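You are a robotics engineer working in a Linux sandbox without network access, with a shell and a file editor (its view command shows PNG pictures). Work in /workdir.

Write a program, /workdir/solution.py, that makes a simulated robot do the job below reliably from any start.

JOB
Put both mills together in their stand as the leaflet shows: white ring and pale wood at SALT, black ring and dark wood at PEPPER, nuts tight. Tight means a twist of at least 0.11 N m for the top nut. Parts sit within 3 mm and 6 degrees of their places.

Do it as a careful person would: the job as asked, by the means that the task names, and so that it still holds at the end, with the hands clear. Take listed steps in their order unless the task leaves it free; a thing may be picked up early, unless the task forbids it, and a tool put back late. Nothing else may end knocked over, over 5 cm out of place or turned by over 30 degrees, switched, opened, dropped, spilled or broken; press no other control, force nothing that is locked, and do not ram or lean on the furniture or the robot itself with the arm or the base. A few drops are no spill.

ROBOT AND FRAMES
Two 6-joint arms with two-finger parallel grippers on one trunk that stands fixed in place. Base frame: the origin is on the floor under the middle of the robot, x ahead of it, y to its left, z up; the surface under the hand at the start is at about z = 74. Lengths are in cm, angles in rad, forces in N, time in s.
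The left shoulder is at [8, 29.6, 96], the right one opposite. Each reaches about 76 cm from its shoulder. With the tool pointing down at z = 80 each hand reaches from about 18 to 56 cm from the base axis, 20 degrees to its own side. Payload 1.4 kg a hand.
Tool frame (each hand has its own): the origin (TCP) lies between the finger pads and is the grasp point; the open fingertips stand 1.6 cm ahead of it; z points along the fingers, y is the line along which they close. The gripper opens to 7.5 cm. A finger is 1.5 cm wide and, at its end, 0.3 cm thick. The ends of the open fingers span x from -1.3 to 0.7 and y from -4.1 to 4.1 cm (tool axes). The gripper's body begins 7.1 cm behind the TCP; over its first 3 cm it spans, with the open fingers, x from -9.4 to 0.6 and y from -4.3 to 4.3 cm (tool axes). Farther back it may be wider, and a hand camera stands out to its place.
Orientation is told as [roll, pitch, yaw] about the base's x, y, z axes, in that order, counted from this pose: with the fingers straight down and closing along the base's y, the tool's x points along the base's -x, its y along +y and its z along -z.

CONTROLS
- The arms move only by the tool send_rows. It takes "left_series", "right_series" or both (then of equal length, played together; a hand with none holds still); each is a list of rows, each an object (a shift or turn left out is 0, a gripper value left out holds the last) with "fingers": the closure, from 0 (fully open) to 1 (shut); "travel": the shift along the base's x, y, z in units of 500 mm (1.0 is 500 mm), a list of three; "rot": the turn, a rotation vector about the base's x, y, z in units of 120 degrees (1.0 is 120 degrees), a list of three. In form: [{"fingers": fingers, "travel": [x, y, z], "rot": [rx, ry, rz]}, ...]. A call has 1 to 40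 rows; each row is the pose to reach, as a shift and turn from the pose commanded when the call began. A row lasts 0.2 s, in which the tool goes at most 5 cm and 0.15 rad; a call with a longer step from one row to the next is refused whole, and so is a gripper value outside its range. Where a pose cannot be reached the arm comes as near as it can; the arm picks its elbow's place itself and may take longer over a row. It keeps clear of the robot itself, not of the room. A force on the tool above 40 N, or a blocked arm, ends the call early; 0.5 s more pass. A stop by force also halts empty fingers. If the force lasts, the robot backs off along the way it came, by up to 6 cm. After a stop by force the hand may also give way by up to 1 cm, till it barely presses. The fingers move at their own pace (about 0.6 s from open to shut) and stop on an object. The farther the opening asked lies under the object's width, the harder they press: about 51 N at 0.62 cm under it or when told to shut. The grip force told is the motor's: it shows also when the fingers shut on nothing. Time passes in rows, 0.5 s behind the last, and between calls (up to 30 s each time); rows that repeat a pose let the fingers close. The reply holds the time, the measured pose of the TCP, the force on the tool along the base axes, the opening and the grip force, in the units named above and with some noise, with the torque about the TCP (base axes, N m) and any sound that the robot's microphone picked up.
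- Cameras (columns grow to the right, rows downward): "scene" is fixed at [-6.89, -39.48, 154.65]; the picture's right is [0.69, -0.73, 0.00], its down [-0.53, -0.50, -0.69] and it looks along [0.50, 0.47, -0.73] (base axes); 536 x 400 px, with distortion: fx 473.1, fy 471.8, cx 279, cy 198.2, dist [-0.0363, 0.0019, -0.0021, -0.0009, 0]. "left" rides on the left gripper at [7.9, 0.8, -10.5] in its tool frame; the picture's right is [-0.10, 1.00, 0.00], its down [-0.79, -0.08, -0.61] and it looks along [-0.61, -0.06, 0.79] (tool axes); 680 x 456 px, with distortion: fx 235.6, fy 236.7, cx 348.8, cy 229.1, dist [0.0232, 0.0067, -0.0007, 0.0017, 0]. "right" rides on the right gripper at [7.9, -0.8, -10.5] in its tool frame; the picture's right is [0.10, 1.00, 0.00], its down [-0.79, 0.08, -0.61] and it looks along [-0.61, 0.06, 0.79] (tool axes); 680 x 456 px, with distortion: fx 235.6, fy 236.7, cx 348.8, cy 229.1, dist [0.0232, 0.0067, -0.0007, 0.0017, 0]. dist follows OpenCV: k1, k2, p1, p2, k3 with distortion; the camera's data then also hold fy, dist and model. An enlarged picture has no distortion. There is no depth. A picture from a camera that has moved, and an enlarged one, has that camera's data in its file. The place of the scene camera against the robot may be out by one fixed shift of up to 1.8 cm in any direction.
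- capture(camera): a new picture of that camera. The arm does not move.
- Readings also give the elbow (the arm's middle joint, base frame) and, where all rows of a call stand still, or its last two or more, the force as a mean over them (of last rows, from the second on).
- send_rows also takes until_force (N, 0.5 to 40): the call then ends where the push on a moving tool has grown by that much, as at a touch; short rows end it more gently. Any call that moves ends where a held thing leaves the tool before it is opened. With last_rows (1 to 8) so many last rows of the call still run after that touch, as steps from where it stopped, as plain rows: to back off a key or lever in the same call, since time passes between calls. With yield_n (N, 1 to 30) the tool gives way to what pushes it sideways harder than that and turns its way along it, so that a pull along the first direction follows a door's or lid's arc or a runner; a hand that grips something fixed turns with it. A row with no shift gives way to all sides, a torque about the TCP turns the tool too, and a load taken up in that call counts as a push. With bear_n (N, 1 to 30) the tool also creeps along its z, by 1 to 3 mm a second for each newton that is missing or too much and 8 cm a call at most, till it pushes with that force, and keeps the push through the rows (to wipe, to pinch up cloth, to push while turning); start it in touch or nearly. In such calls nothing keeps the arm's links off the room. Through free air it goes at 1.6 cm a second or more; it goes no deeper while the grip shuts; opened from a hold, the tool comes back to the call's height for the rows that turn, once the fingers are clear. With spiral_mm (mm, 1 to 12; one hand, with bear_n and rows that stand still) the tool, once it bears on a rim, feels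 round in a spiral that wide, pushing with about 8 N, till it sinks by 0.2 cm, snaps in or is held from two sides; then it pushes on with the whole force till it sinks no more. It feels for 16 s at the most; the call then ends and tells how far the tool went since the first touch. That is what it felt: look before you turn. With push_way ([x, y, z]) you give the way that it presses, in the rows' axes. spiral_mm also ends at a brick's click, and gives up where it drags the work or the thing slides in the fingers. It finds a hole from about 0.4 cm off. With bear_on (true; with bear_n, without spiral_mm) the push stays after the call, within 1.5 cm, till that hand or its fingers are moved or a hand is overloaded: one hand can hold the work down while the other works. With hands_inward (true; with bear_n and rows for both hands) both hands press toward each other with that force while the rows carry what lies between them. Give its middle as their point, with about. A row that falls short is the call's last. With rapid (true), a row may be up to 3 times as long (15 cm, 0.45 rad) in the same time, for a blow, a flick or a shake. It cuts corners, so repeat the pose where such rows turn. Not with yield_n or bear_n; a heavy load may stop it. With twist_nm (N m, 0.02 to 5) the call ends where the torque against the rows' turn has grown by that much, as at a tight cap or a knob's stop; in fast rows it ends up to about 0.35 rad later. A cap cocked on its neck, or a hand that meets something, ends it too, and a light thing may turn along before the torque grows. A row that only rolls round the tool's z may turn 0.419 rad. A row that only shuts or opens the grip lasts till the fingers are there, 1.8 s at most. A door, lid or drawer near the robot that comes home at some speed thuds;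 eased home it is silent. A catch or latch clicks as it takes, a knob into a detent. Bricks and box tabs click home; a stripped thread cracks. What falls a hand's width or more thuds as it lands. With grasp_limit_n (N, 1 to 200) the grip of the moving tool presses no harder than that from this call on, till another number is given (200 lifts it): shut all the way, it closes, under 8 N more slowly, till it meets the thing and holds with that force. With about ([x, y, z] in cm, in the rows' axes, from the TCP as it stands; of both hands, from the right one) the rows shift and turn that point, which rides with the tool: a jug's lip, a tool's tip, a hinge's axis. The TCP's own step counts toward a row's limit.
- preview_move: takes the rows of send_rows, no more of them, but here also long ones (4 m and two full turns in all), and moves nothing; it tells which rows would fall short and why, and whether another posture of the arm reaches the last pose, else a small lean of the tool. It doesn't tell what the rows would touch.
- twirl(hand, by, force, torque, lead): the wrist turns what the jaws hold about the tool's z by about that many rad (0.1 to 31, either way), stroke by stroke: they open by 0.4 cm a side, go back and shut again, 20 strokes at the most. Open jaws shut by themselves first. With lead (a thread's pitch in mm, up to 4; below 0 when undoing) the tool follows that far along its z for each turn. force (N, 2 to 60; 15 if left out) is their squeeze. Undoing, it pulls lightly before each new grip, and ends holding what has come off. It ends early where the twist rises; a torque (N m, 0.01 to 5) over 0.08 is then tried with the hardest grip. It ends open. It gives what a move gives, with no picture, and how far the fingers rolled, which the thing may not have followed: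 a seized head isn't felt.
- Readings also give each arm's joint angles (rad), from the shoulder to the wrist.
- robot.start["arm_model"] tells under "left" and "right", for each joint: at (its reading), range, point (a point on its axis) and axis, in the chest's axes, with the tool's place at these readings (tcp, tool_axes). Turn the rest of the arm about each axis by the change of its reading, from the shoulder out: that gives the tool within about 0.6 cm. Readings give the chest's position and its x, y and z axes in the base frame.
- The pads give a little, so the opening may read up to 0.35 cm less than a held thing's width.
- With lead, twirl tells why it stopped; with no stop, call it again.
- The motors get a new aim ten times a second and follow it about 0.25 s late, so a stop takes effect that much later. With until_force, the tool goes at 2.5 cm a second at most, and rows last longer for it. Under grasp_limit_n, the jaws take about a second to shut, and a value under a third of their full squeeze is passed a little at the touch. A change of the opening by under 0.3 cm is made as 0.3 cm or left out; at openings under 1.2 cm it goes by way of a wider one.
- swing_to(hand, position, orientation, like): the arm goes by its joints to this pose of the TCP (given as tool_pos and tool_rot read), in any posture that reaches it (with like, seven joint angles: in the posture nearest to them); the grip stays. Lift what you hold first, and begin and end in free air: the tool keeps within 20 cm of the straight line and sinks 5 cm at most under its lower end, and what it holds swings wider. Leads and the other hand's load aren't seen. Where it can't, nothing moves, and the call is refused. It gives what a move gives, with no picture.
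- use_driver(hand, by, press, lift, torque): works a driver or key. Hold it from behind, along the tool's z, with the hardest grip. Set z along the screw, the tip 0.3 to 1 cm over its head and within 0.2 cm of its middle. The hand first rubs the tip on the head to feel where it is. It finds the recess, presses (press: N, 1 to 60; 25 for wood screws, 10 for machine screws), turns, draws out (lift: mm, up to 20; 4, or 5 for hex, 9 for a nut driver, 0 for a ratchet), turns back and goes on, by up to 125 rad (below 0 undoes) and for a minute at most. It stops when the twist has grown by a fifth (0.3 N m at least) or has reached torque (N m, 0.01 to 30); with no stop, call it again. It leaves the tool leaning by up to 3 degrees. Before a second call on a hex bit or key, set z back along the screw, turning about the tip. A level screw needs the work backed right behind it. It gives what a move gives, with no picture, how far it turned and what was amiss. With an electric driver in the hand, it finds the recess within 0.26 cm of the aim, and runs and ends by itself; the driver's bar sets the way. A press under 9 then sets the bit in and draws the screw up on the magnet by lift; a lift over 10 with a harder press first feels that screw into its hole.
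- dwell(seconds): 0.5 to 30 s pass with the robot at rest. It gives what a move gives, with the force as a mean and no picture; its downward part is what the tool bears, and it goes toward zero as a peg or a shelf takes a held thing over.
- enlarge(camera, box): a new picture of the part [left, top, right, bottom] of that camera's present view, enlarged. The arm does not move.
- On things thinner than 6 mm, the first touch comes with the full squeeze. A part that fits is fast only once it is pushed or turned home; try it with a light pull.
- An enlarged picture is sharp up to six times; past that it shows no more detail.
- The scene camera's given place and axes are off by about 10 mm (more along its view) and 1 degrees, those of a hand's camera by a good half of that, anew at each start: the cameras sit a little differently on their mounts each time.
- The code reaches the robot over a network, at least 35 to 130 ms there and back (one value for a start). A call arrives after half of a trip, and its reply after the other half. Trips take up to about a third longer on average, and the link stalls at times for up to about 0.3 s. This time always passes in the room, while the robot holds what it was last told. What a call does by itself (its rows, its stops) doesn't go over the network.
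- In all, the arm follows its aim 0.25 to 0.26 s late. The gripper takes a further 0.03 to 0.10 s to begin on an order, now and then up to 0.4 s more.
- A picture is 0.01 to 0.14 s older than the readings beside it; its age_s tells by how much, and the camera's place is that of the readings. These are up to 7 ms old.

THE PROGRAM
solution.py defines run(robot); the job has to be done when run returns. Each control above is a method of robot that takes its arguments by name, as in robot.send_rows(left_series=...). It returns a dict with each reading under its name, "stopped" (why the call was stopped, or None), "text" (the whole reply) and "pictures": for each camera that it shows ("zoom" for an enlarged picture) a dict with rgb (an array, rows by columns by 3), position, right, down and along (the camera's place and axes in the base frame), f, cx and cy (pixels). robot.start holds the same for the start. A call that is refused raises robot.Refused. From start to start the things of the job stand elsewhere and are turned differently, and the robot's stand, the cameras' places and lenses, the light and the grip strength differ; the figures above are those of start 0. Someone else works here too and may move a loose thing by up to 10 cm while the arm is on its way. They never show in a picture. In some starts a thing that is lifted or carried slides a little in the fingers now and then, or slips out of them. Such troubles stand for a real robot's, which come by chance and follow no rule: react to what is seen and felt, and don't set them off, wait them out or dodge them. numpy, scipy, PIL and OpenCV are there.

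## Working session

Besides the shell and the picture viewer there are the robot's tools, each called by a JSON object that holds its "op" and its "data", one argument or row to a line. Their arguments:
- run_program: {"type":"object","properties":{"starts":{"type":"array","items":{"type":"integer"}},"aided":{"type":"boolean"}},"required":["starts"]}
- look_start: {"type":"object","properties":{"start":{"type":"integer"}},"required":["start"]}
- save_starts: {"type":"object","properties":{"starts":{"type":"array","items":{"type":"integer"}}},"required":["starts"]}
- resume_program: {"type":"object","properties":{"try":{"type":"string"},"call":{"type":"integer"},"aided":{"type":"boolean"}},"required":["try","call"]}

Start 0 reads:
clock: 0.0
left_tool_pos: [31.04, 24.22, 96.19]
left_tool_rot: [-0.005, 0.0, 0.0]
left_ft_force: [0.4, -0.3, -0.2]
left_ft_torque: [-0.03, 0.01, 0.0]
left_width: 7.5
left_gripper_force: 0.0
left_joint angles: [0.19, 0.108, 0.0, 1.784, 1.248, 1.566, 0.19]
left_elbow: [10.69, 29.1, 122.19]
right_tool_pos: [29.12, -41.34, 99.2]
right_tool_rot: [-0.009, 0.011, 0.0]
right_ft_force: [-0.6, -0.2, 0.1]
right_ft_torque: [-0.03, 0.04, -0.02]
right_width: 7.5
right_gripper_force: 0.1
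right_joint angles: [-0.384, 0.103, 0.0, 1.672, 1.374, 1.583, -0.384]
right_elbow: [10.39, -31.8, 122.31]
chest position: [0.0, 0.0, 96.0]
chest axes: [[1.0, 0.0, 0.0], [0.0, 1.0, 0.0], [0.0, 0.0, 1.0]]
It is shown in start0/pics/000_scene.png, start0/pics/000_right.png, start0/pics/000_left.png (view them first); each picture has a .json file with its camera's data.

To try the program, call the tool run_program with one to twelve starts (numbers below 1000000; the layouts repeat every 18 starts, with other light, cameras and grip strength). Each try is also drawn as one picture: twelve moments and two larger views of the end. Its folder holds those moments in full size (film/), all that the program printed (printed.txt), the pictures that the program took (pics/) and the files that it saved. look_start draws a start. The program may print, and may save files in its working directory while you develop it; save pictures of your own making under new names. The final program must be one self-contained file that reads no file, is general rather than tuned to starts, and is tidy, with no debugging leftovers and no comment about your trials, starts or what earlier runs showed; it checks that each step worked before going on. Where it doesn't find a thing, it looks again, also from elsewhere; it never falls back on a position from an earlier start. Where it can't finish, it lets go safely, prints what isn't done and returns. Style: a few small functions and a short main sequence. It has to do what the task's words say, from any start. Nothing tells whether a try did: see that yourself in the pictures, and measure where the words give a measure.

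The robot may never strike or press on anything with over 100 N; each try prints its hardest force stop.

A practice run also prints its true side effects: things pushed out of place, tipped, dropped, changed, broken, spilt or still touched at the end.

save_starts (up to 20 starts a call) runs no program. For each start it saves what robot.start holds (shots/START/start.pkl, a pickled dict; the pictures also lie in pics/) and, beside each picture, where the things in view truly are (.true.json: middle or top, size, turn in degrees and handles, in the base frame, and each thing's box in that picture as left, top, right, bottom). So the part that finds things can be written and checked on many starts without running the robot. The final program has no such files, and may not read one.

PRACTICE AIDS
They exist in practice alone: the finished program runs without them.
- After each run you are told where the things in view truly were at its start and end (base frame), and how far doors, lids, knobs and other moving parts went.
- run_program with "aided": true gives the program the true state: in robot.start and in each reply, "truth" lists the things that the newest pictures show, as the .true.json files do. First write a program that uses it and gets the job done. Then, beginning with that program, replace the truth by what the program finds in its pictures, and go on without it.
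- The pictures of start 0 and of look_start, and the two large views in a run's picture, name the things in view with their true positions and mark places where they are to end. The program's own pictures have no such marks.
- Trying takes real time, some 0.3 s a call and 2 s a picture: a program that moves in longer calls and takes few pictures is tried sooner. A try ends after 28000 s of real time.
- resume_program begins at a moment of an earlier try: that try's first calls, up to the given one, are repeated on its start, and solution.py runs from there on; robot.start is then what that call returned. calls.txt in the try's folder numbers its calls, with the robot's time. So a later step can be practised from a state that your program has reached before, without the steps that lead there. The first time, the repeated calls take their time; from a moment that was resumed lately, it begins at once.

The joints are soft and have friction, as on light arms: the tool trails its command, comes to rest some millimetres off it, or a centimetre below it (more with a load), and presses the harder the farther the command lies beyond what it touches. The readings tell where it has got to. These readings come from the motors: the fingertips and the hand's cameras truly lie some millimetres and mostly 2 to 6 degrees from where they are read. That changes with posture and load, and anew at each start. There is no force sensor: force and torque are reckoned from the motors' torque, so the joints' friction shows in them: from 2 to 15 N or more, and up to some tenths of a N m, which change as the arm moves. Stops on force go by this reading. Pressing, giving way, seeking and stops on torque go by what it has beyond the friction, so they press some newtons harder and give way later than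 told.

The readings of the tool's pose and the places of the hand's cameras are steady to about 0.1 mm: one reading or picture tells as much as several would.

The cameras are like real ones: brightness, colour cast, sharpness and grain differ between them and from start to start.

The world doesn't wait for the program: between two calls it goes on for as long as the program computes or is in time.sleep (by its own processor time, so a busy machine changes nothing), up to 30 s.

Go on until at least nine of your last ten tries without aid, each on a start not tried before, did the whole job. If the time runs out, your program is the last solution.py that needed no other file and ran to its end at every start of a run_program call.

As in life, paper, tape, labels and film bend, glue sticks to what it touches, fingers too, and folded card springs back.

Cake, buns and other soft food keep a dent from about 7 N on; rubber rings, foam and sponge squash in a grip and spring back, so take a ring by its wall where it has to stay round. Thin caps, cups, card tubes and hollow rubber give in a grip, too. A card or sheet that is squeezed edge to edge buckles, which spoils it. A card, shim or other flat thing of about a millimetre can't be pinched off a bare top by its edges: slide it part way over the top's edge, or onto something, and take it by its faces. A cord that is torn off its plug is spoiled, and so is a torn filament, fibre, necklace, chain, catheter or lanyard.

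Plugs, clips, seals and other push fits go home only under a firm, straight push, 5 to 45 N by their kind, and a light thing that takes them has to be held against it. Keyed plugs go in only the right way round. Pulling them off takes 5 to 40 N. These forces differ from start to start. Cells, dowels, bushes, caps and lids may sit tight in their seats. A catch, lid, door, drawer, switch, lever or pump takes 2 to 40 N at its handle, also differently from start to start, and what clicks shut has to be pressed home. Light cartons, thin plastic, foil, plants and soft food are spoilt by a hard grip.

```bash
cd /workdir; ls -laR . | head -50; cat start0/pics/*.json; nproc; free -g; python3 -c "import cv2, scipy, numpy; print(cv2.__version__, scipy.__version__, numpy.__version__)"
```

```text
.:
total 16
drwxr-xr-x  4 agent agent 4096 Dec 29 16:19 .
drwxr-xr-x 22 root  root  4096 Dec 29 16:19 ..
drwxr-xr-x  2 agent agent 4096 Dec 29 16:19 pics
drwxr-xr-x  3 agent agent 4096 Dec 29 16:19 start0

./pics:
total 8
drwxr-xr-x 2 agent agent 4096 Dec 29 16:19 .
drwxr-xr-x 4 agent agent 4096 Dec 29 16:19 ..

./start0:
total 12
drwxr-xr-x 3 agent agent 4096 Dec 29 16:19 .
drwxr-xr-x 4 agent agent 4096 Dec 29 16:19 ..
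drwxr-xr-x 2 agent agent 4096 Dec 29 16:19 pics

./start0/pics:
total 1068
drwxr-xr-x 2 agent agent   4096 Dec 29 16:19 .
drwxr-xr-x 3 agent agent   4096 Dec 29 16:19 ..
-rw-r--r-- 1 agent agent    274 Jan  1  1970 000_left.json
-rw-r--r-- 1 agent agent 453665 Jan  1  1970 000_left.png
-rw-r--r-- 1 agent agent    274 Jan  1  1970 000_right.json
-rw-r--r-- 1 agent agent 321389 Jan  1  1970 000_right.png
-rw-r--r-- 1 agent agent    275 Jan  1  1970 000_scene.json
-rw-r--r-- 1 agent agent 291915 Jan  1  1970 000_scene.png
{"position": [23.09, 24.93, 106.58], "right": [0.0975, 0.9952, -0.0065], "down": [0.7866, -0.0731, 0.6131], "along": [0.6097, -0.0649, -0.79], "f": 235.6, "cx": 348.8, "cy": 229.1, "fy": 236.7, "dist": [0.0232, 0.0067, -0.0007, 0.0017, 0], "model": "radial", "age_s": 0.122}{"position": [21.36, -41.97, 109.85], "right": [-0.098, 0.9952, -0.0082], "down": [0.7928, 0.083, 0.6039], "along": [0.6016, 0.0528, -0.7971], "f": 235.6, "cx": 348.8, "cy": 229.1, "fy": 236.7, "dist": [0.0232, 0.0067, -0.0007, 0.0017, 0], "model": "radial", "age_s": 0.127}{"position": [-6.89, -39.48, 154.65], "right": [0.6851, -0.7284, 0.0], "down": [-0.5295, -0.498, -0.6868], "along": [0.5003, 0.4705, -0.7269], "f": 473.1, "cx": 279.0, "cy": 198.2, "fy": 471.8, "dist": [-0.0363, 0.0019, -0.0021, -0.0009, 0], "model": "radial", "age_s": 0.11}2
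               total        used        free      shared  buff/cache   available
Mem:               3           0           3           0           0           3
Swap:              0           0           0
4.12.0 1.16.1 2.3.5
```

View /workdir/start0/pics/000_scene.png

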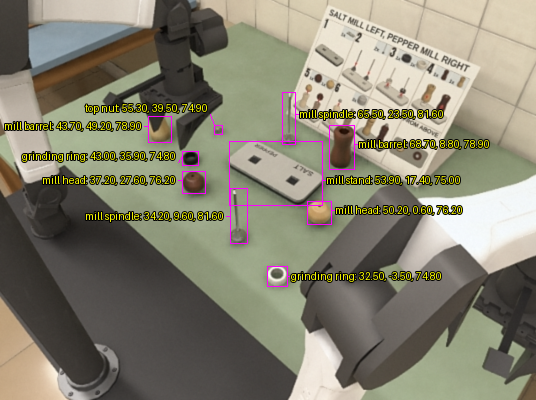

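View /workdir/start0/pics/000_right.png

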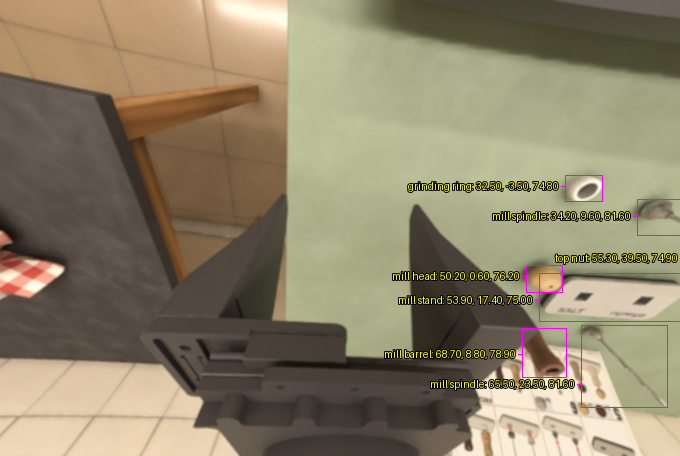

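View /workdir/start0/pics/000_left.png

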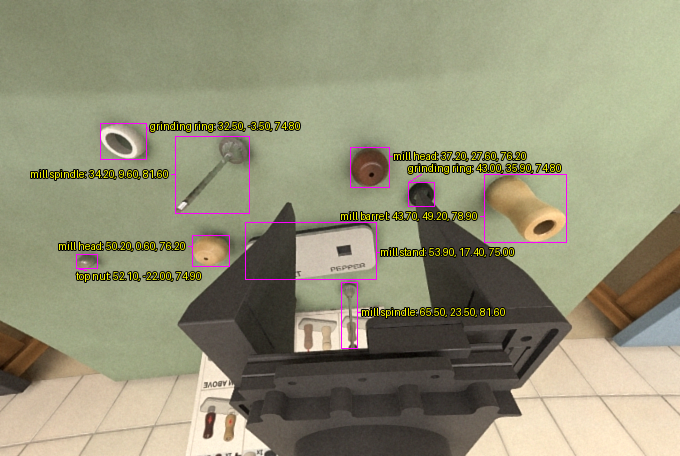

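{"op": "save_starts", "data": {
  "starts": [0,1,2,3,4,5,6,7,8,9,10,11,12,13,14,15,16,17]
}}

```text
shots/0: start.pkl, pics/000_scene.true.json, pics/000_right.true.json, pics/000_left.true.json
shots/1: start.pkl, pics/000_scene.true.json, pics/000_right.true.json, pics/000_left.true.json
shots/2: start.pkl, pics/000_scene.true.json, pics/000_right.true.json, pics/000_left.true.json
shots/3: start.pkl, pics/000_scene.true.json, pics/000_right.true.json, pics/000_left.true.json
shots/4: start.pkl, pics/000_scene.true.json, pics/000_right.true.json, pics/000_left.true.json
shots/5: start.pkl, pics/000_scene.true.json, pics/000_right.true.json, pics/000_left.true.json
shots/6: start.pkl, pics/000_scene.true.json, pics/000_right.true.json, pics/000_left.true.json
shots/7: start.pkl, pics/000_scene.true.json, pics/000_right.true.json, pics/000_left.true.json
shots/8: start.pkl, pics/000_scene.true.json, pics/000_right.true.json, pics/000_left.true.json
shots/9: start.pkl, pics/000_scene.true.json, pics/000_right.true.json, pics/000_left.true.json
shots/10: start.pkl, pics/000_scene.true.json, pics/000_right.true.json, pics/000_left.true.json
shots/11: start.pkl, pics/000_scene.true.json, pics/000_right.true.json, pics/000_left.true.json
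shots/12: start.pkl, pics/000_scene.true.json, pics/000_right.true.json, pics/000_left.true.json
shots/13: start.pkl, pics/000_scene.true.json, pics/000_right.true.json, pics/000_left.true.json
shots/14: start.pkl, pics/000_scene.true.json, pics/000_right.true.json, pics/000_left.true.json
shots/15: start.pkl, pics/000_scene.true.json, pics/000_right.true.json, pics/000_left.true.json
shots/16: start.pkl, pics/000_scene.true.json, pics/000_right.true.json, pics/000_left.true.json
shots/17: start.pkl, pics/000_scene.true.json, pics/000_right.true.json, pics/000_left.true.json
```

```bash
cd /workdir; cat > solution.py <<'EOF'
import numpy as np
from PIL import Image
def run(robot):
    s = robot.start
    for k,v in s.items():
        if k not in ('pictures',):
            print(k, repr(v)[:3000])
    print({k:{kk:(vv if kk!='rgb' else vv.shape) for kk,vv in v.items()} for k,v in s['pictures'].items()})
    print([a for a in dir(robot) if not a.startswith('_')])
    for i,box in enumerate([[300,0,490,180],[305,5,400,90],[380,30,480,115],[295,70,390,150],[365,95,460,180],[225,135,330,215],[140,110,240,200],[210,180,300,295],[270,85,370,175]]):
        r = robot.enlarge(camera='scene', box=box)
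        print(r['text'])
        print({k:{kk:(vv if kk!='rgb' else vv.shape) for kk,vv in v.items()} for k,v in r['pictures'].items()})
EOF
```

```text
(no output)
```

{"op": "run_program", "data": {
  "starts": [0],
  "aided": true
}}

```text
start 0: the program ran to its end; ended at 0 s after 9 calls; force stops 0; side effects: none; picture: runs/002_start0/film.png
truly, at the start (base frame, cm): mill stand middle [53.9, 17.4, 75.0], turned 95.0 degrees; mill spindle middle [34.2, 9.6, 81.6], turned -161.0 degrees; grinding ring middle [32.5, -3.5, 74.8], turned -136.0 degrees; mill barrel middle [43.7, 49.2, 78.9], turned -53.0 degrees; mill head middle [50.2, 0.6, 76.2], turned -24.0 degrees; mill spindle middle [65.5, 23.5, 81.6], turned -20.0 degrees; grinding ring middle [43.0, 35.9, 74.8], turned -87.0 degrees; mill barrel middle [68.7, 8.8, 78.9], turned 97.0 degrees; mill head middle [37.2, 27.6, 76.2], turned -93.0 degrees; top nut middle [55.3, 39.5, 74.9], turned -169.0 degrees; top nut middle [52.1, -22.0, 74.9], turned 95.0 degrees
truly, at the end (base frame, cm): mill stand middle [53.9, 17.4, 75.0], turned 95.0 degrees; mill spindle middle [34.2, 9.6, 81.6], turned -161.0 degrees; grinding ring middle [32.5, -3.5, 74.8], turned -136.0 degrees; mill barrel middle [43.7, 49.2, 78.9], turned -53.0 degrees; mill head middle [50.2, 0.6, 76.2], turned -24.0 degrees; mill spindle middle [65.5, 23.5, 81.6], turned -20.0 degrees; grinding ring middle [43.0, 35.9, 74.8], turned -87.0 degrees; mill barrel middle [68.7, 8.8, 78.9], turned 97.0 degrees; mill head middle [37.2, 27.6, 76.2], turned -93.0 degrees; top nut middle [55.3, 39.5, 74.9], turned -169.0 degrees; top nut middle [52.1, -22.0, 74.9], turned 95.0 degrees
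 times; it has an f, cx and cy of its own
{'zoom': {'position': array([ -6.89, -39.48, 154.65]), 'right': array([ 0.6851, -0.7284,  0.    ]), 'down': array([-0.5295, -0.498 , -0.6868]), 'along': array([ 0.5003,  0.4705, -0.7269]), 'f': 2168.2, 'cx': -71.2, 'cy': 893.0, 'age_s': 0.121, 'rgb': (396, 536, 3)}}
4.57 times; it has an f, cx and cy of its own
{'zoom': {'position': array([ -6.89, -39.48, 154.65]), 'right': array([ 0.6851, -0.7284,  0.    ]), 'down': array([-0.5295, -0.498 , -0.6868]), 'along': array([ 0.5003,  0.4705, -0.7269]), 'f': 2161.9, 'cx': -427.9, 'cy': 777.2, 'age_s': 0.104, 'rgb': (396, 536, 3)}}
4.91 times; it has an f, cx and cy of its own
{'zoom': {'position': array([ -6.89, -39.48, 154.65]), 'right': array([ 0.6851, -0.7284,  0.    ]), 'down': array([-0.5295, -0.498 , -0.6868]), 'along': array([ 0.5003,  0.4705, -0.7269]), 'f': 2323.5, 'cx': -45.2, 'cy': 632.9, 'age_s': 0.131, 'rgb': (396, 536, 3)}}
4.61 times; it has an f, cx and cy of its own
{'zoom': {'position': array([ -6.89, -39.48, 154.65]), 'right': array([ 0.6851, -0.7284,  0.    ]), 'down': array([-0.5295, -0.498 , -0.6868]), 'along': array([ 0.5003,  0.4705, -0.7269]), 'f': 2183.2, 'cx': -351.5, 'cy': 479.7, 'age_s': 0.128, 'rgb': (396, 536, 3)}}
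4.93 times; it has an f, cx and cy of its own
{'zoom': {'position': array([ -6.89, -39.48, 154.65]), 'right': array([ 0.6851, -0.7284,  0.    ]), 'down': array([-0.5295, -0.498 , -0.6868]), 'along': array([ 0.5003,  0.4705, -0.7269]), 'f': 2330.8, 'cx': 275.2, 'cy': 312.4, 'age_s': 0.122, 'rgb': (396, 536, 3)}}
4.37 times; it has an f, cx and cy of its own
{'zoom': {'position': array([ -6.89, -39.48, 154.65]), 'right': array([ 0.6851, -0.7284,  0.    ]), 'down': array([-0.5295, -0.498 , -0.6868]), 'along': array([ 0.5003,  0.4705, -0.7269]), 'f': 2068.7, 'cx': 657.9, 'cy': 387.4, 'age_s': 0.105, 'rgb': (396, 536, 3)}}
3.42 times; it has an f, cx and cy of its own
{'zoom': {'position': array([ -6.89, -39.48, 154.65]), 'right': array([ 0.6851, -0.7284,  0.    ]), 'down': array([-0.5295, -0.498 , -0.6868]), 'along': array([ 0.5003,  0.4705, -0.7269]), 'f': 1618.2, 'cx': 350.3, 'cy': 62.3, 'age_s': 0.122, 'rgb': (396, 536, 3)}}
4.37 times; it has an f, cx and cy of its own
{'zoom': {'position': array([ -6.89, -39.48, 154.65]), 'right': array([ 0.6851, -0.7284,  0.    ]), 'down': array([-0.5295, -0.498 , -0.6868]), 'along': array([ 0.5003,  0.4705, -0.7269]), 'f': 2068.7, 'cx': 87.9, 'cy': 497.1, 'age_s': 0.105, 'rgb': (396, 536, 3)}}
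```

```bash
cd /workdir; ls -R runs | head -60; cat runs/002_start0/printed.txt | cut -c1-3500; cat shots/0/pics/000_scene.true.json
```

```text
runs:
002_start0

runs/002_start0:
calls.txt
film
film.png
pics
printed.txt
solution.py

runs/002_start0/film:
00_0s.png
01_0s.png
02_0s.png
03_0s.png
04_0s.png
05_0s.png
06_0s.png
07_0s.png
08_0s.png
09_0s.png
10_0s.png
11_0s.png

runs/002_start0/pics:
000_left.json
000_left.png
000_right.json
000_right.png
000_scene.json
000_scene.png
001_zoom.json
001_zoom.png
002_zoom.json
002_zoom.png
003_zoom.json
003_zoom.png
004_zoom.json
004_zoom.png
005_zoom.json
005_zoom.png
006_zoom.json
006_zoom.png
007_zoom.json
007_zoom.png
008_zoom.json
008_zoom.png
009_zoom.json
009_zoom.png
stopped None
text 'clock: 0.0\nleft_tool_pos: [31.04, 24.22, 96.19]\nleft_tool_rot: [-0.005, 0.0, 0.0]\nleft_ft_force: [0.4, -0.3, -0.2]\nleft_ft_torque: [-0.03, 0.01, 0.0]\nleft_width: 7.5\nleft_gripper_force: 0.0\nleft_joint angles: [0.19, 0.108, 0.0, 1.784, 1.248, 1.566, 0.19]\nleft_elbow: [10.69, 29.1, 122.19]\nright_tool_pos: [29.12, -41.34, 99.2]\nright_tool_rot: [-0.009, 0.011, 0.0]\nright_ft_force: [-0.6, -0.2, 0.1]\nright_ft_torque: [-0.03, 0.04, -0.02]\nright_width: 7.5\nright_gripper_force: 0.1\nright_joint angles: [-0.384, 0.103, 0.0, 1.672, 1.374, 1.583, -0.384]\nright_elbow: [10.39, -31.8, 122.31]\nchest position: [0.0, 0.0, 96.0]\nchest axes: [[1.0, 0.0, 0.0], [0.0, 1.0, 0.0], [0.0, 0.0, 1.0]]'
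clock 0.0
left_tool_pos [31.04, 24.22, 96.19]
left_tool_rot [-0.005, 0.0, 0.0]
left_ft_force [0.4, -0.3, -0.2]
left_ft_torque [-0.03, 0.01, 0.0]
left_width 7.5
left_gripper_force 0.0
left_joint angles [0.19, 0.108, 0.0, 1.784, 1.248, 1.566, 0.19]
left_elbow [10.69, 29.1, 122.19]
right_tool_pos [29.12, -41.34, 99.2]
right_tool_rot [-0.009, 0.011, 0.0]
right_ft_force [-0.6, -0.2, 0.1]
right_ft_torque [-0.03, 0.04, -0.02]
right_width 7.5
right_gripper_force 0.1
right_joint angles [-0.384, 0.103, 0.0, 1.672, 1.374, 1.583, -0.384]
right_elbow [10.39, -31.8, 122.31]
chest position [0.0, 0.0, 96.0]
chest axes [[1.0, 0.0, 0.0], [0.0, 1.0, 0.0], [0.0, 0.0, 1.0]]
truth [{'name': 'mill stand', 'centre': [53.9, 17.4, 75.0], 'size': [22.4, 10.4, 2.0], 'yaw': 95.0, 'tilt': 0, 'foot_top_z': [74.0, 76.0]}, {'name': 'mill spindle', 'centre': [34.2, 9.6, 81.6], 'size': [3.5, 3.5, 15.2], 'yaw': -161.0, 'tilt': 0, 'foot_top_z': [74.0, 89.2]}, {'name': 'grinding ring', 'centre': [32.5, -3.5, 74.8], 'size': [3.8, 3.8, 1.6], 'yaw': -136.0, 'tilt': 0, 'foot_top_z': [74.0, 75.6]}, {'name': 'mill barrel', 'centre': [43.7, 49.2, 78.9], 'size': [5.4, 5.4, 9.8], 'yaw': -53.0, 'tilt': 0, 'foot_top_z': [74.0, 83.8]}, {'name': 'mill head', 'centre': [50.2, 0.6, 76.2], 'size': [5.2, 5.2, 4.4], 'yaw': -24.0, 'tilt': 0, 'foot_top_z': [74.0, 78.4]}, {'name': 'mill spindle', 'centre': [65.5, 23.5, 81.6], 'size': [3.5, 3.5, 15.2], 'yaw': -20.0, 'tilt': 0, 'foot_top_z': [74.0, 89.2]}, {'name': 'grinding ring', 'centre': [43.0, 35.9, 74.8], 'size': [3.8, 3.8, 1.6], 'yaw': -87.0, 'tilt': 0, 'foot_top_z': [74.0, 75.6]}, {'name': 'mill barrel', 'centre': [68.7, 8.8, 78.9], 'size': [5.4, 5.4, 9.8], 'yaw': 97.0, 'tilt': 0, 'foot_top_z': [74.0, 83.8]}, {'name': 'mill head', 'centre': [37.2, 27.6, 76.2], 'size': [5.2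, 5.2, 4.4], 'yaw': -93.0, 'tilt': 0, 'foot_top_z': [74.0, 78.4]}, {'name': 'top nut', 'centre': [55.3, 39.5, 74.9], 'size': [2.2, 2.1, 1.8], 'yaw': -169.0, 'tilt': 0, 'foot_top_z': [74.0, 75.8]}, {'name': 'top nut', 'centre': [52.1, -22.0, 74.9], 'size': [2.2, 2.1, 1.8], 'yaw': 95.0, 'tilt': 0, 'foot_top_z': [74.0, 75.8]}]
arm_model {'left': {'at': [0.19007, 0.10769, 0.0, 1.78425, 1.24808, 1.56486, 0.18954], 'range': [[-2.58309, 3.01942], [-1.53589, 2.05949], [0.0, 0.0], [0.03491, 3.05433], [-1.53589, 1.53589], [0.03491, 3.10669], [-2.05949, 2.05949]], 'point': [[6.0, 30.0, -4.09], [7.96, 29.62, 0.0], [7.96, 29.62, 0.0], [10.75, 29.08, 26.25], [35.44, 24.33, 24.21], [39.33, 23.59, 16.82], [35.45, 24.31, 13.28]], 'axis': [[0.0, 0.0, -1.0], [0.189, 0.982, 0.0], [0.0, 0.0, 0.0], [0.189, 0.982, 0.0], [0.189, 0.982, 0.0], [0.982, -0.189, 0.0016], [-0.0004, 0.0061, 1.0]], 'slides': [False, False, False, False, False, False, False], 'tcp': [31.06, 24.23, 0.18], 'tool_axes': [[-1.0, 0.0005, -0.0004], [0.0005, 1.0, -0.0061], [0.0004, -0.0061, -1.0]]}, 'right': {'at': [-0.3838, 0.10245, 0.0, 1.67237, 1.3727, 1.58249, -0.38397], 'range': [[-2.58309, 3.01942], [-1.53589, 2.05949], [0.0, 0.0], [0.03491, 3.05433], [-1.53589, 1.53589], [0.03491, 3.10669], [-2.05949, 2.05949]], 'point': [[6.0, -30.0, -4.09], [7.86, -30.75, 0.0], [7.86, -30.75, 0.0], [10.36, -31.76, 26.26], [33.73, -41.2, 27.17], [37.35, -42.66, 19.75], [33.66, -41.21, 16.25]], 'axis': [[0.0, 0.0, 1.0], [0.3744, 0.9273, 0.0], [0.0, 0.0, 0.0], [0.3744, 0.9273, 0.0], [0.3744, 0.9273, 0.0], [-0.9272, 0.3744, 0.0059], [-0.0098, -0.0086, -0.9999]], 'slides': [False, False, False, False, False, False, False], 'tcp': [29.13, -41.33, 3.19], 'tool_axes': [[-1.0, -0.0001, 0.0098], [-0.0002, 1.0, -0.0086], [-0.0098, -0.0086, -0.9999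]]}}
{'scene': {'position': array([ -6.89, -39.48, 154.65]), 'right': array([ 0.6851, -0.7284,  0.    ]), 'down': array([-0.5295, -0.498 , -0.6868]), 'along': array([ 0.5003,  0.4705, -0.7269]), 'f': 473.1, 'cx': 279.0, 'cy': 198.2, 'fy': 471.8, 'dist': array([-0.0363,  0.0019, -0.0021, -0.0009,  0.    ]), 'model': 'radial', 'age_s': 0.11, 'rgb': (400, 536, 3)}, 'right': {'position': array([ 21.36, -41.97, 109.85]), 'right': array([-0.098 ,  0.9952, -0.0082]), 'down': array([0.7928, 0.083 , 0.6039]), 'along': array([ 0.6016,  0.0528, -0.7971]), 'f': 235.6, 'cx': 348.8, 'cy': 229.1, 'fy': 236.7, 'dist': array([ 0.0232,  0.0067, -0.0007,  0.0017,  0.    ]), 'model': 'radial', 'age_s': 0.127, 'rgb': (456, 680, 3)}, 'left': {'position': array([ 23.09,  24.93, 106.58]), 'right': array([ 0.0975,  0.9952, -0.0065]), 'down': array([ 0.7866, -0.0731,  0.6131]), 'along': array([ 0.6097, -0.0649, -0.79  ]), 'f': 235.6, 'cx': 348.8, 'cy': 229.1, 'fy': 236.7, 'dist': array([ 0.0232,  0.0067, -0.0007,  0.0017,  0.    ]), 'model': 'radial', 'age_s': 0.122, 'rgb': (456, 680, 3)}}
['Refused', 'start']
2.17 times; it has an f, cx and cy of its own
{'zoom': {'position': array([ -6.89, -39.48, 154.65]), 'right': array([ 0.6851, -0.7284,  0.    ]), 'down': array([-0.5295, -0.498 , -0.6868]), 'along': array([ 0.5003,  0.4705, -0.7269]), 'f': 1024.7, 'cx': 13.5, 'cy': 435.0, 'age_s': 0.104, 'rgb': (396, 536, 3)}}
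4.58 times; it has an f, cx and cy of its own
{'zoom': {'position': array([ -6.89, -39.48, 154.65]), 'right': array([ 0.6851, -0.7284,  0.    ]), 'down': array([-0.5295, -0.498 , -0.6868]), 'along': array([ 0.5003,  0.4705, -0.7269]), 'f': 2168.2, 'cx': -71.2, 'cy': 893.0, 'age_s': 0.121, 'rgb': (396, 536, 3)}}
4.57 times; it has an f, cx and cy of its own
{'zoom': {'position': array([ -6.89, -39.48, 154.65]), 'right': array([ 0.6851, -0.7284,  0.    ]), 'down': array([-0.5295, -0.498 , -0.6868]), 'along': array([ 0.5003,  0.4705, -0.7269]), 'f': 2161.9, 'cx': -427.9, 'cy': 777.2, 'age_s': 0.104, 'rgb': (396, 536, 3)}}
4.91 times; it has an f, cx and cy of its own
{'zoom': {'position': array([ -6.89, -39.48, 154.65]), 'right': array([ 0.6851, -0.7284,  0.    ]), 'down': array([-0.5295, -0.498 , -0.6868]), 'along': array([ 0.5003,  0.4705, -0.7269]), 'f': 2323.5, 'cx': -45.2, 'cy': 632.9, 'age_s': 0.131, 'rgb': (396, 536, 3)}}
4.61 times; it has an f, cx and cy of its own
{'zoom': {'position': array([ -6.89, -39.48, 154.65]), 'right': array([ 0.6851, -0.7284,  0.    ]), 'down': array([-0.5295, -0.498 , -0.6868]), 'along': array([ 0.5003,  0.4705, -0.7269]), 'f': 2183.2, 'cx': -351.5, 'cy': 479.7, 'age_s': 0.128, 'rgb': (396, 536, 3)}}
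4.93 times; it has an f, cx and cy of its own
{'zoom': {'position': array([ -6.89, -39.48, 154.65]), 'right': array([ 0.6851, -0.7284,  0.    ]), 'down': array([-0.5295, -0.498 , -0.6868]), 'along': array([ 0.5003,  0.4705, -0.7269]), 'f': 2330.8, 'cx': 275.2, 'cy': 312.4, 'age_s': 0.122, 'rgb': (396, 536, 3)}}
4.37 times; it has an f, cx and cy of its own
{'zoom': {'position': array([ -6.89, -39.48, 154.65]), 'right': array([ 0.6851, -0.7284,  0.    ]), 'down': array([-0.5295, -0.498 , -0.6868]), 'along': array([ 0.5003,  0.4705, -0.7269]), 'f': 2068.7, 'cx': 657.9, 'cy': 387.4, 'age_s': 0.105, 'rgb': (396, 536, 3)}}
3.42 times; it has an f, cx and cy of its own
{'zoom': {'position': array([ -6.89, -39.48, 154.65]), 'right': array([ 0.6851, -0.7284,  0.    ]), 'down': array([-0.5295, -0.498 , -0.6868]), 'along': array([ 0.5003,  0.4705, -0.7269]), 'f': 1618.2, 'cx': 350.3, 'cy': 62.3, 'age_s': 0.122, 'rgb': (396, 536, 3)}}
4.37 times; it has an f, cx and cy of its own
{'zoom': {'position': array([ -6.89, -39.48, 154.65]), 'right': array([ 0.6851, -0.7284,  0.    ]), 'down': array([-0.5295, -0.498 , -0.6868]), 'along': array([ 0.5003,  0.4705, -0.7269]), 'f': 2068.7, 'cx': 87.9, 'cy': 497.1, 'age_s': 0.105, 'rgb': (396, 536, 3)}}
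{"time_s": 0.0, "things": [{"name": "mill stand", "centre": [53.9, 17.4, 75.0], "size": [22.4, 10.4, 2.0], "yaw": 95.0, "tilt": 0, "foot_top_z": [74.0, 76.0], "box": [229, 141, 322, 205]}, {"name": "mill spindle", "centre": [34.2, 9.6, 81.6], "size": [3.5, 3.5, 15.2], "yaw": -161.0, "tilt": 0, "foot_top_z": [74.0, 89.2], "box": [230, 188, 247, 243]}, {"name": "grinding ring", "centre": [32.5, -3.5, 74.8], "size": [3.8, 3.8, 1.6], "yaw": -136.0, "tilt": 0, "foot_top_z": [74.0, 75.6], "box": [267, 266, 287, 286]}, {"name": "mill barrel", "centre": [43.7, 49.2, 78.9], "size": [5.4, 5.4, 9.8], "yaw": -53.0, "tilt": 0, "foot_top_z": [74.0, 83.8], "box": [148, 116, 171, 142]}, {"name": "mill head", "centre": [50.2, 0.6, 76.2], "size": [5.2, 5.2, 4.4], "yaw": -24.0, "tilt": 0, "foot_top_z": [74.0, 78.4], "box": [307, 201, 331, 224]}, {"name": "mill spindle", "centre": [65.5, 23.5, 81.6], "size": [3.5, 3.5, 15.2], "yaw": -20.0, "tilt": 0, "foot_top_z": [74.0, 89.2], "box": [282, 92, 295, 144]}, {"name": "grinding ring", "centre": [43.0, 35.9, 74.8], "size": [3.8, 3.8, 1.6], "yaw": -87.0, "tilt": 0, "foot_top_z": [74.0, 75.6], "box": [182, 151, 198, 165]}, {"name": "mill barrel", "centre": [68.7, 8.8, 78.9], "size": [5.4, 5.4, 9.8], "yaw": 97.0, "tilt": 0, "foot_top_z": [74.0, 83.8], "box": [329, 125, 354, 169]}, {"name": "mill head", "centre": [37.2, 27.6, 76.2], "size": [5.2, 5.2, 4.4], "yaw": -93.0, "tilt": 0, "foot_top_z": [74.0, 78.4], "box": [182, 171, 205, 193]}, {"name": "top nut", "centre": [55.3, 39.5, 74.9], "size": [2.2, 2.1, 1.8], "yaw": -169.0, "tilt": 0, "foot_top_z": [74.0, 75.8], "box": [214, 125, 222, 134]}, {"name": "top nut", "centre": [52.1, -22.0, 74.9], "size": [2.2, 2.1, 1.8], "yaw": 95.0, "tilt": 0, "foot_top_z": [74.0, 75.8]}]}
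```

```bash
cd /workdir; mkdir -p tmp; cat > mont.py <<'EOF'
import sys
from PIL import Image, ImageDraw
def mont(files, out, cols=2, scale=1.0, label=True):
    ims=[Image.open(f).convert('RGB') if isinstance(f,str) else f for f in files]
    ims=[im.resize((int(im.width*scale),int(im.height*scale)),Image.LANCZOS) if scale!=1 else im for im in ims]
    w=max(i.width for i in ims);h=max(i.height for i in ims)
    rows=(len(ims)+cols-1)//cols
    M=Image.new('RGB',(w*cols,h*rows))
    d=ImageDraw.Draw(M)
    for k,im in enumerate(ims):
        M.paste(im,((k%cols)*w,(k//cols)*h))
        if label and isinstance(files[k],str): d.text(((k%cols)*w+3,(k//cols)*h+3),files[k][-34:],fill=(255,255,0))
    M.save(out)
if __name__=='__main__':
    mont(sys.argv[4:],sys.argv[1],int(sys.argv[2]),float(sys.argv[3]))
EOF
python3 mont.py tmp/a.png 2 1.4 runs/002_start0/pics/00[2-5]_zoom.png; python3 mont.py tmp/b.png 2 1.4 runs/002_start0/pics/00[6-9]_zoom.png
```

```text
(no output)
```

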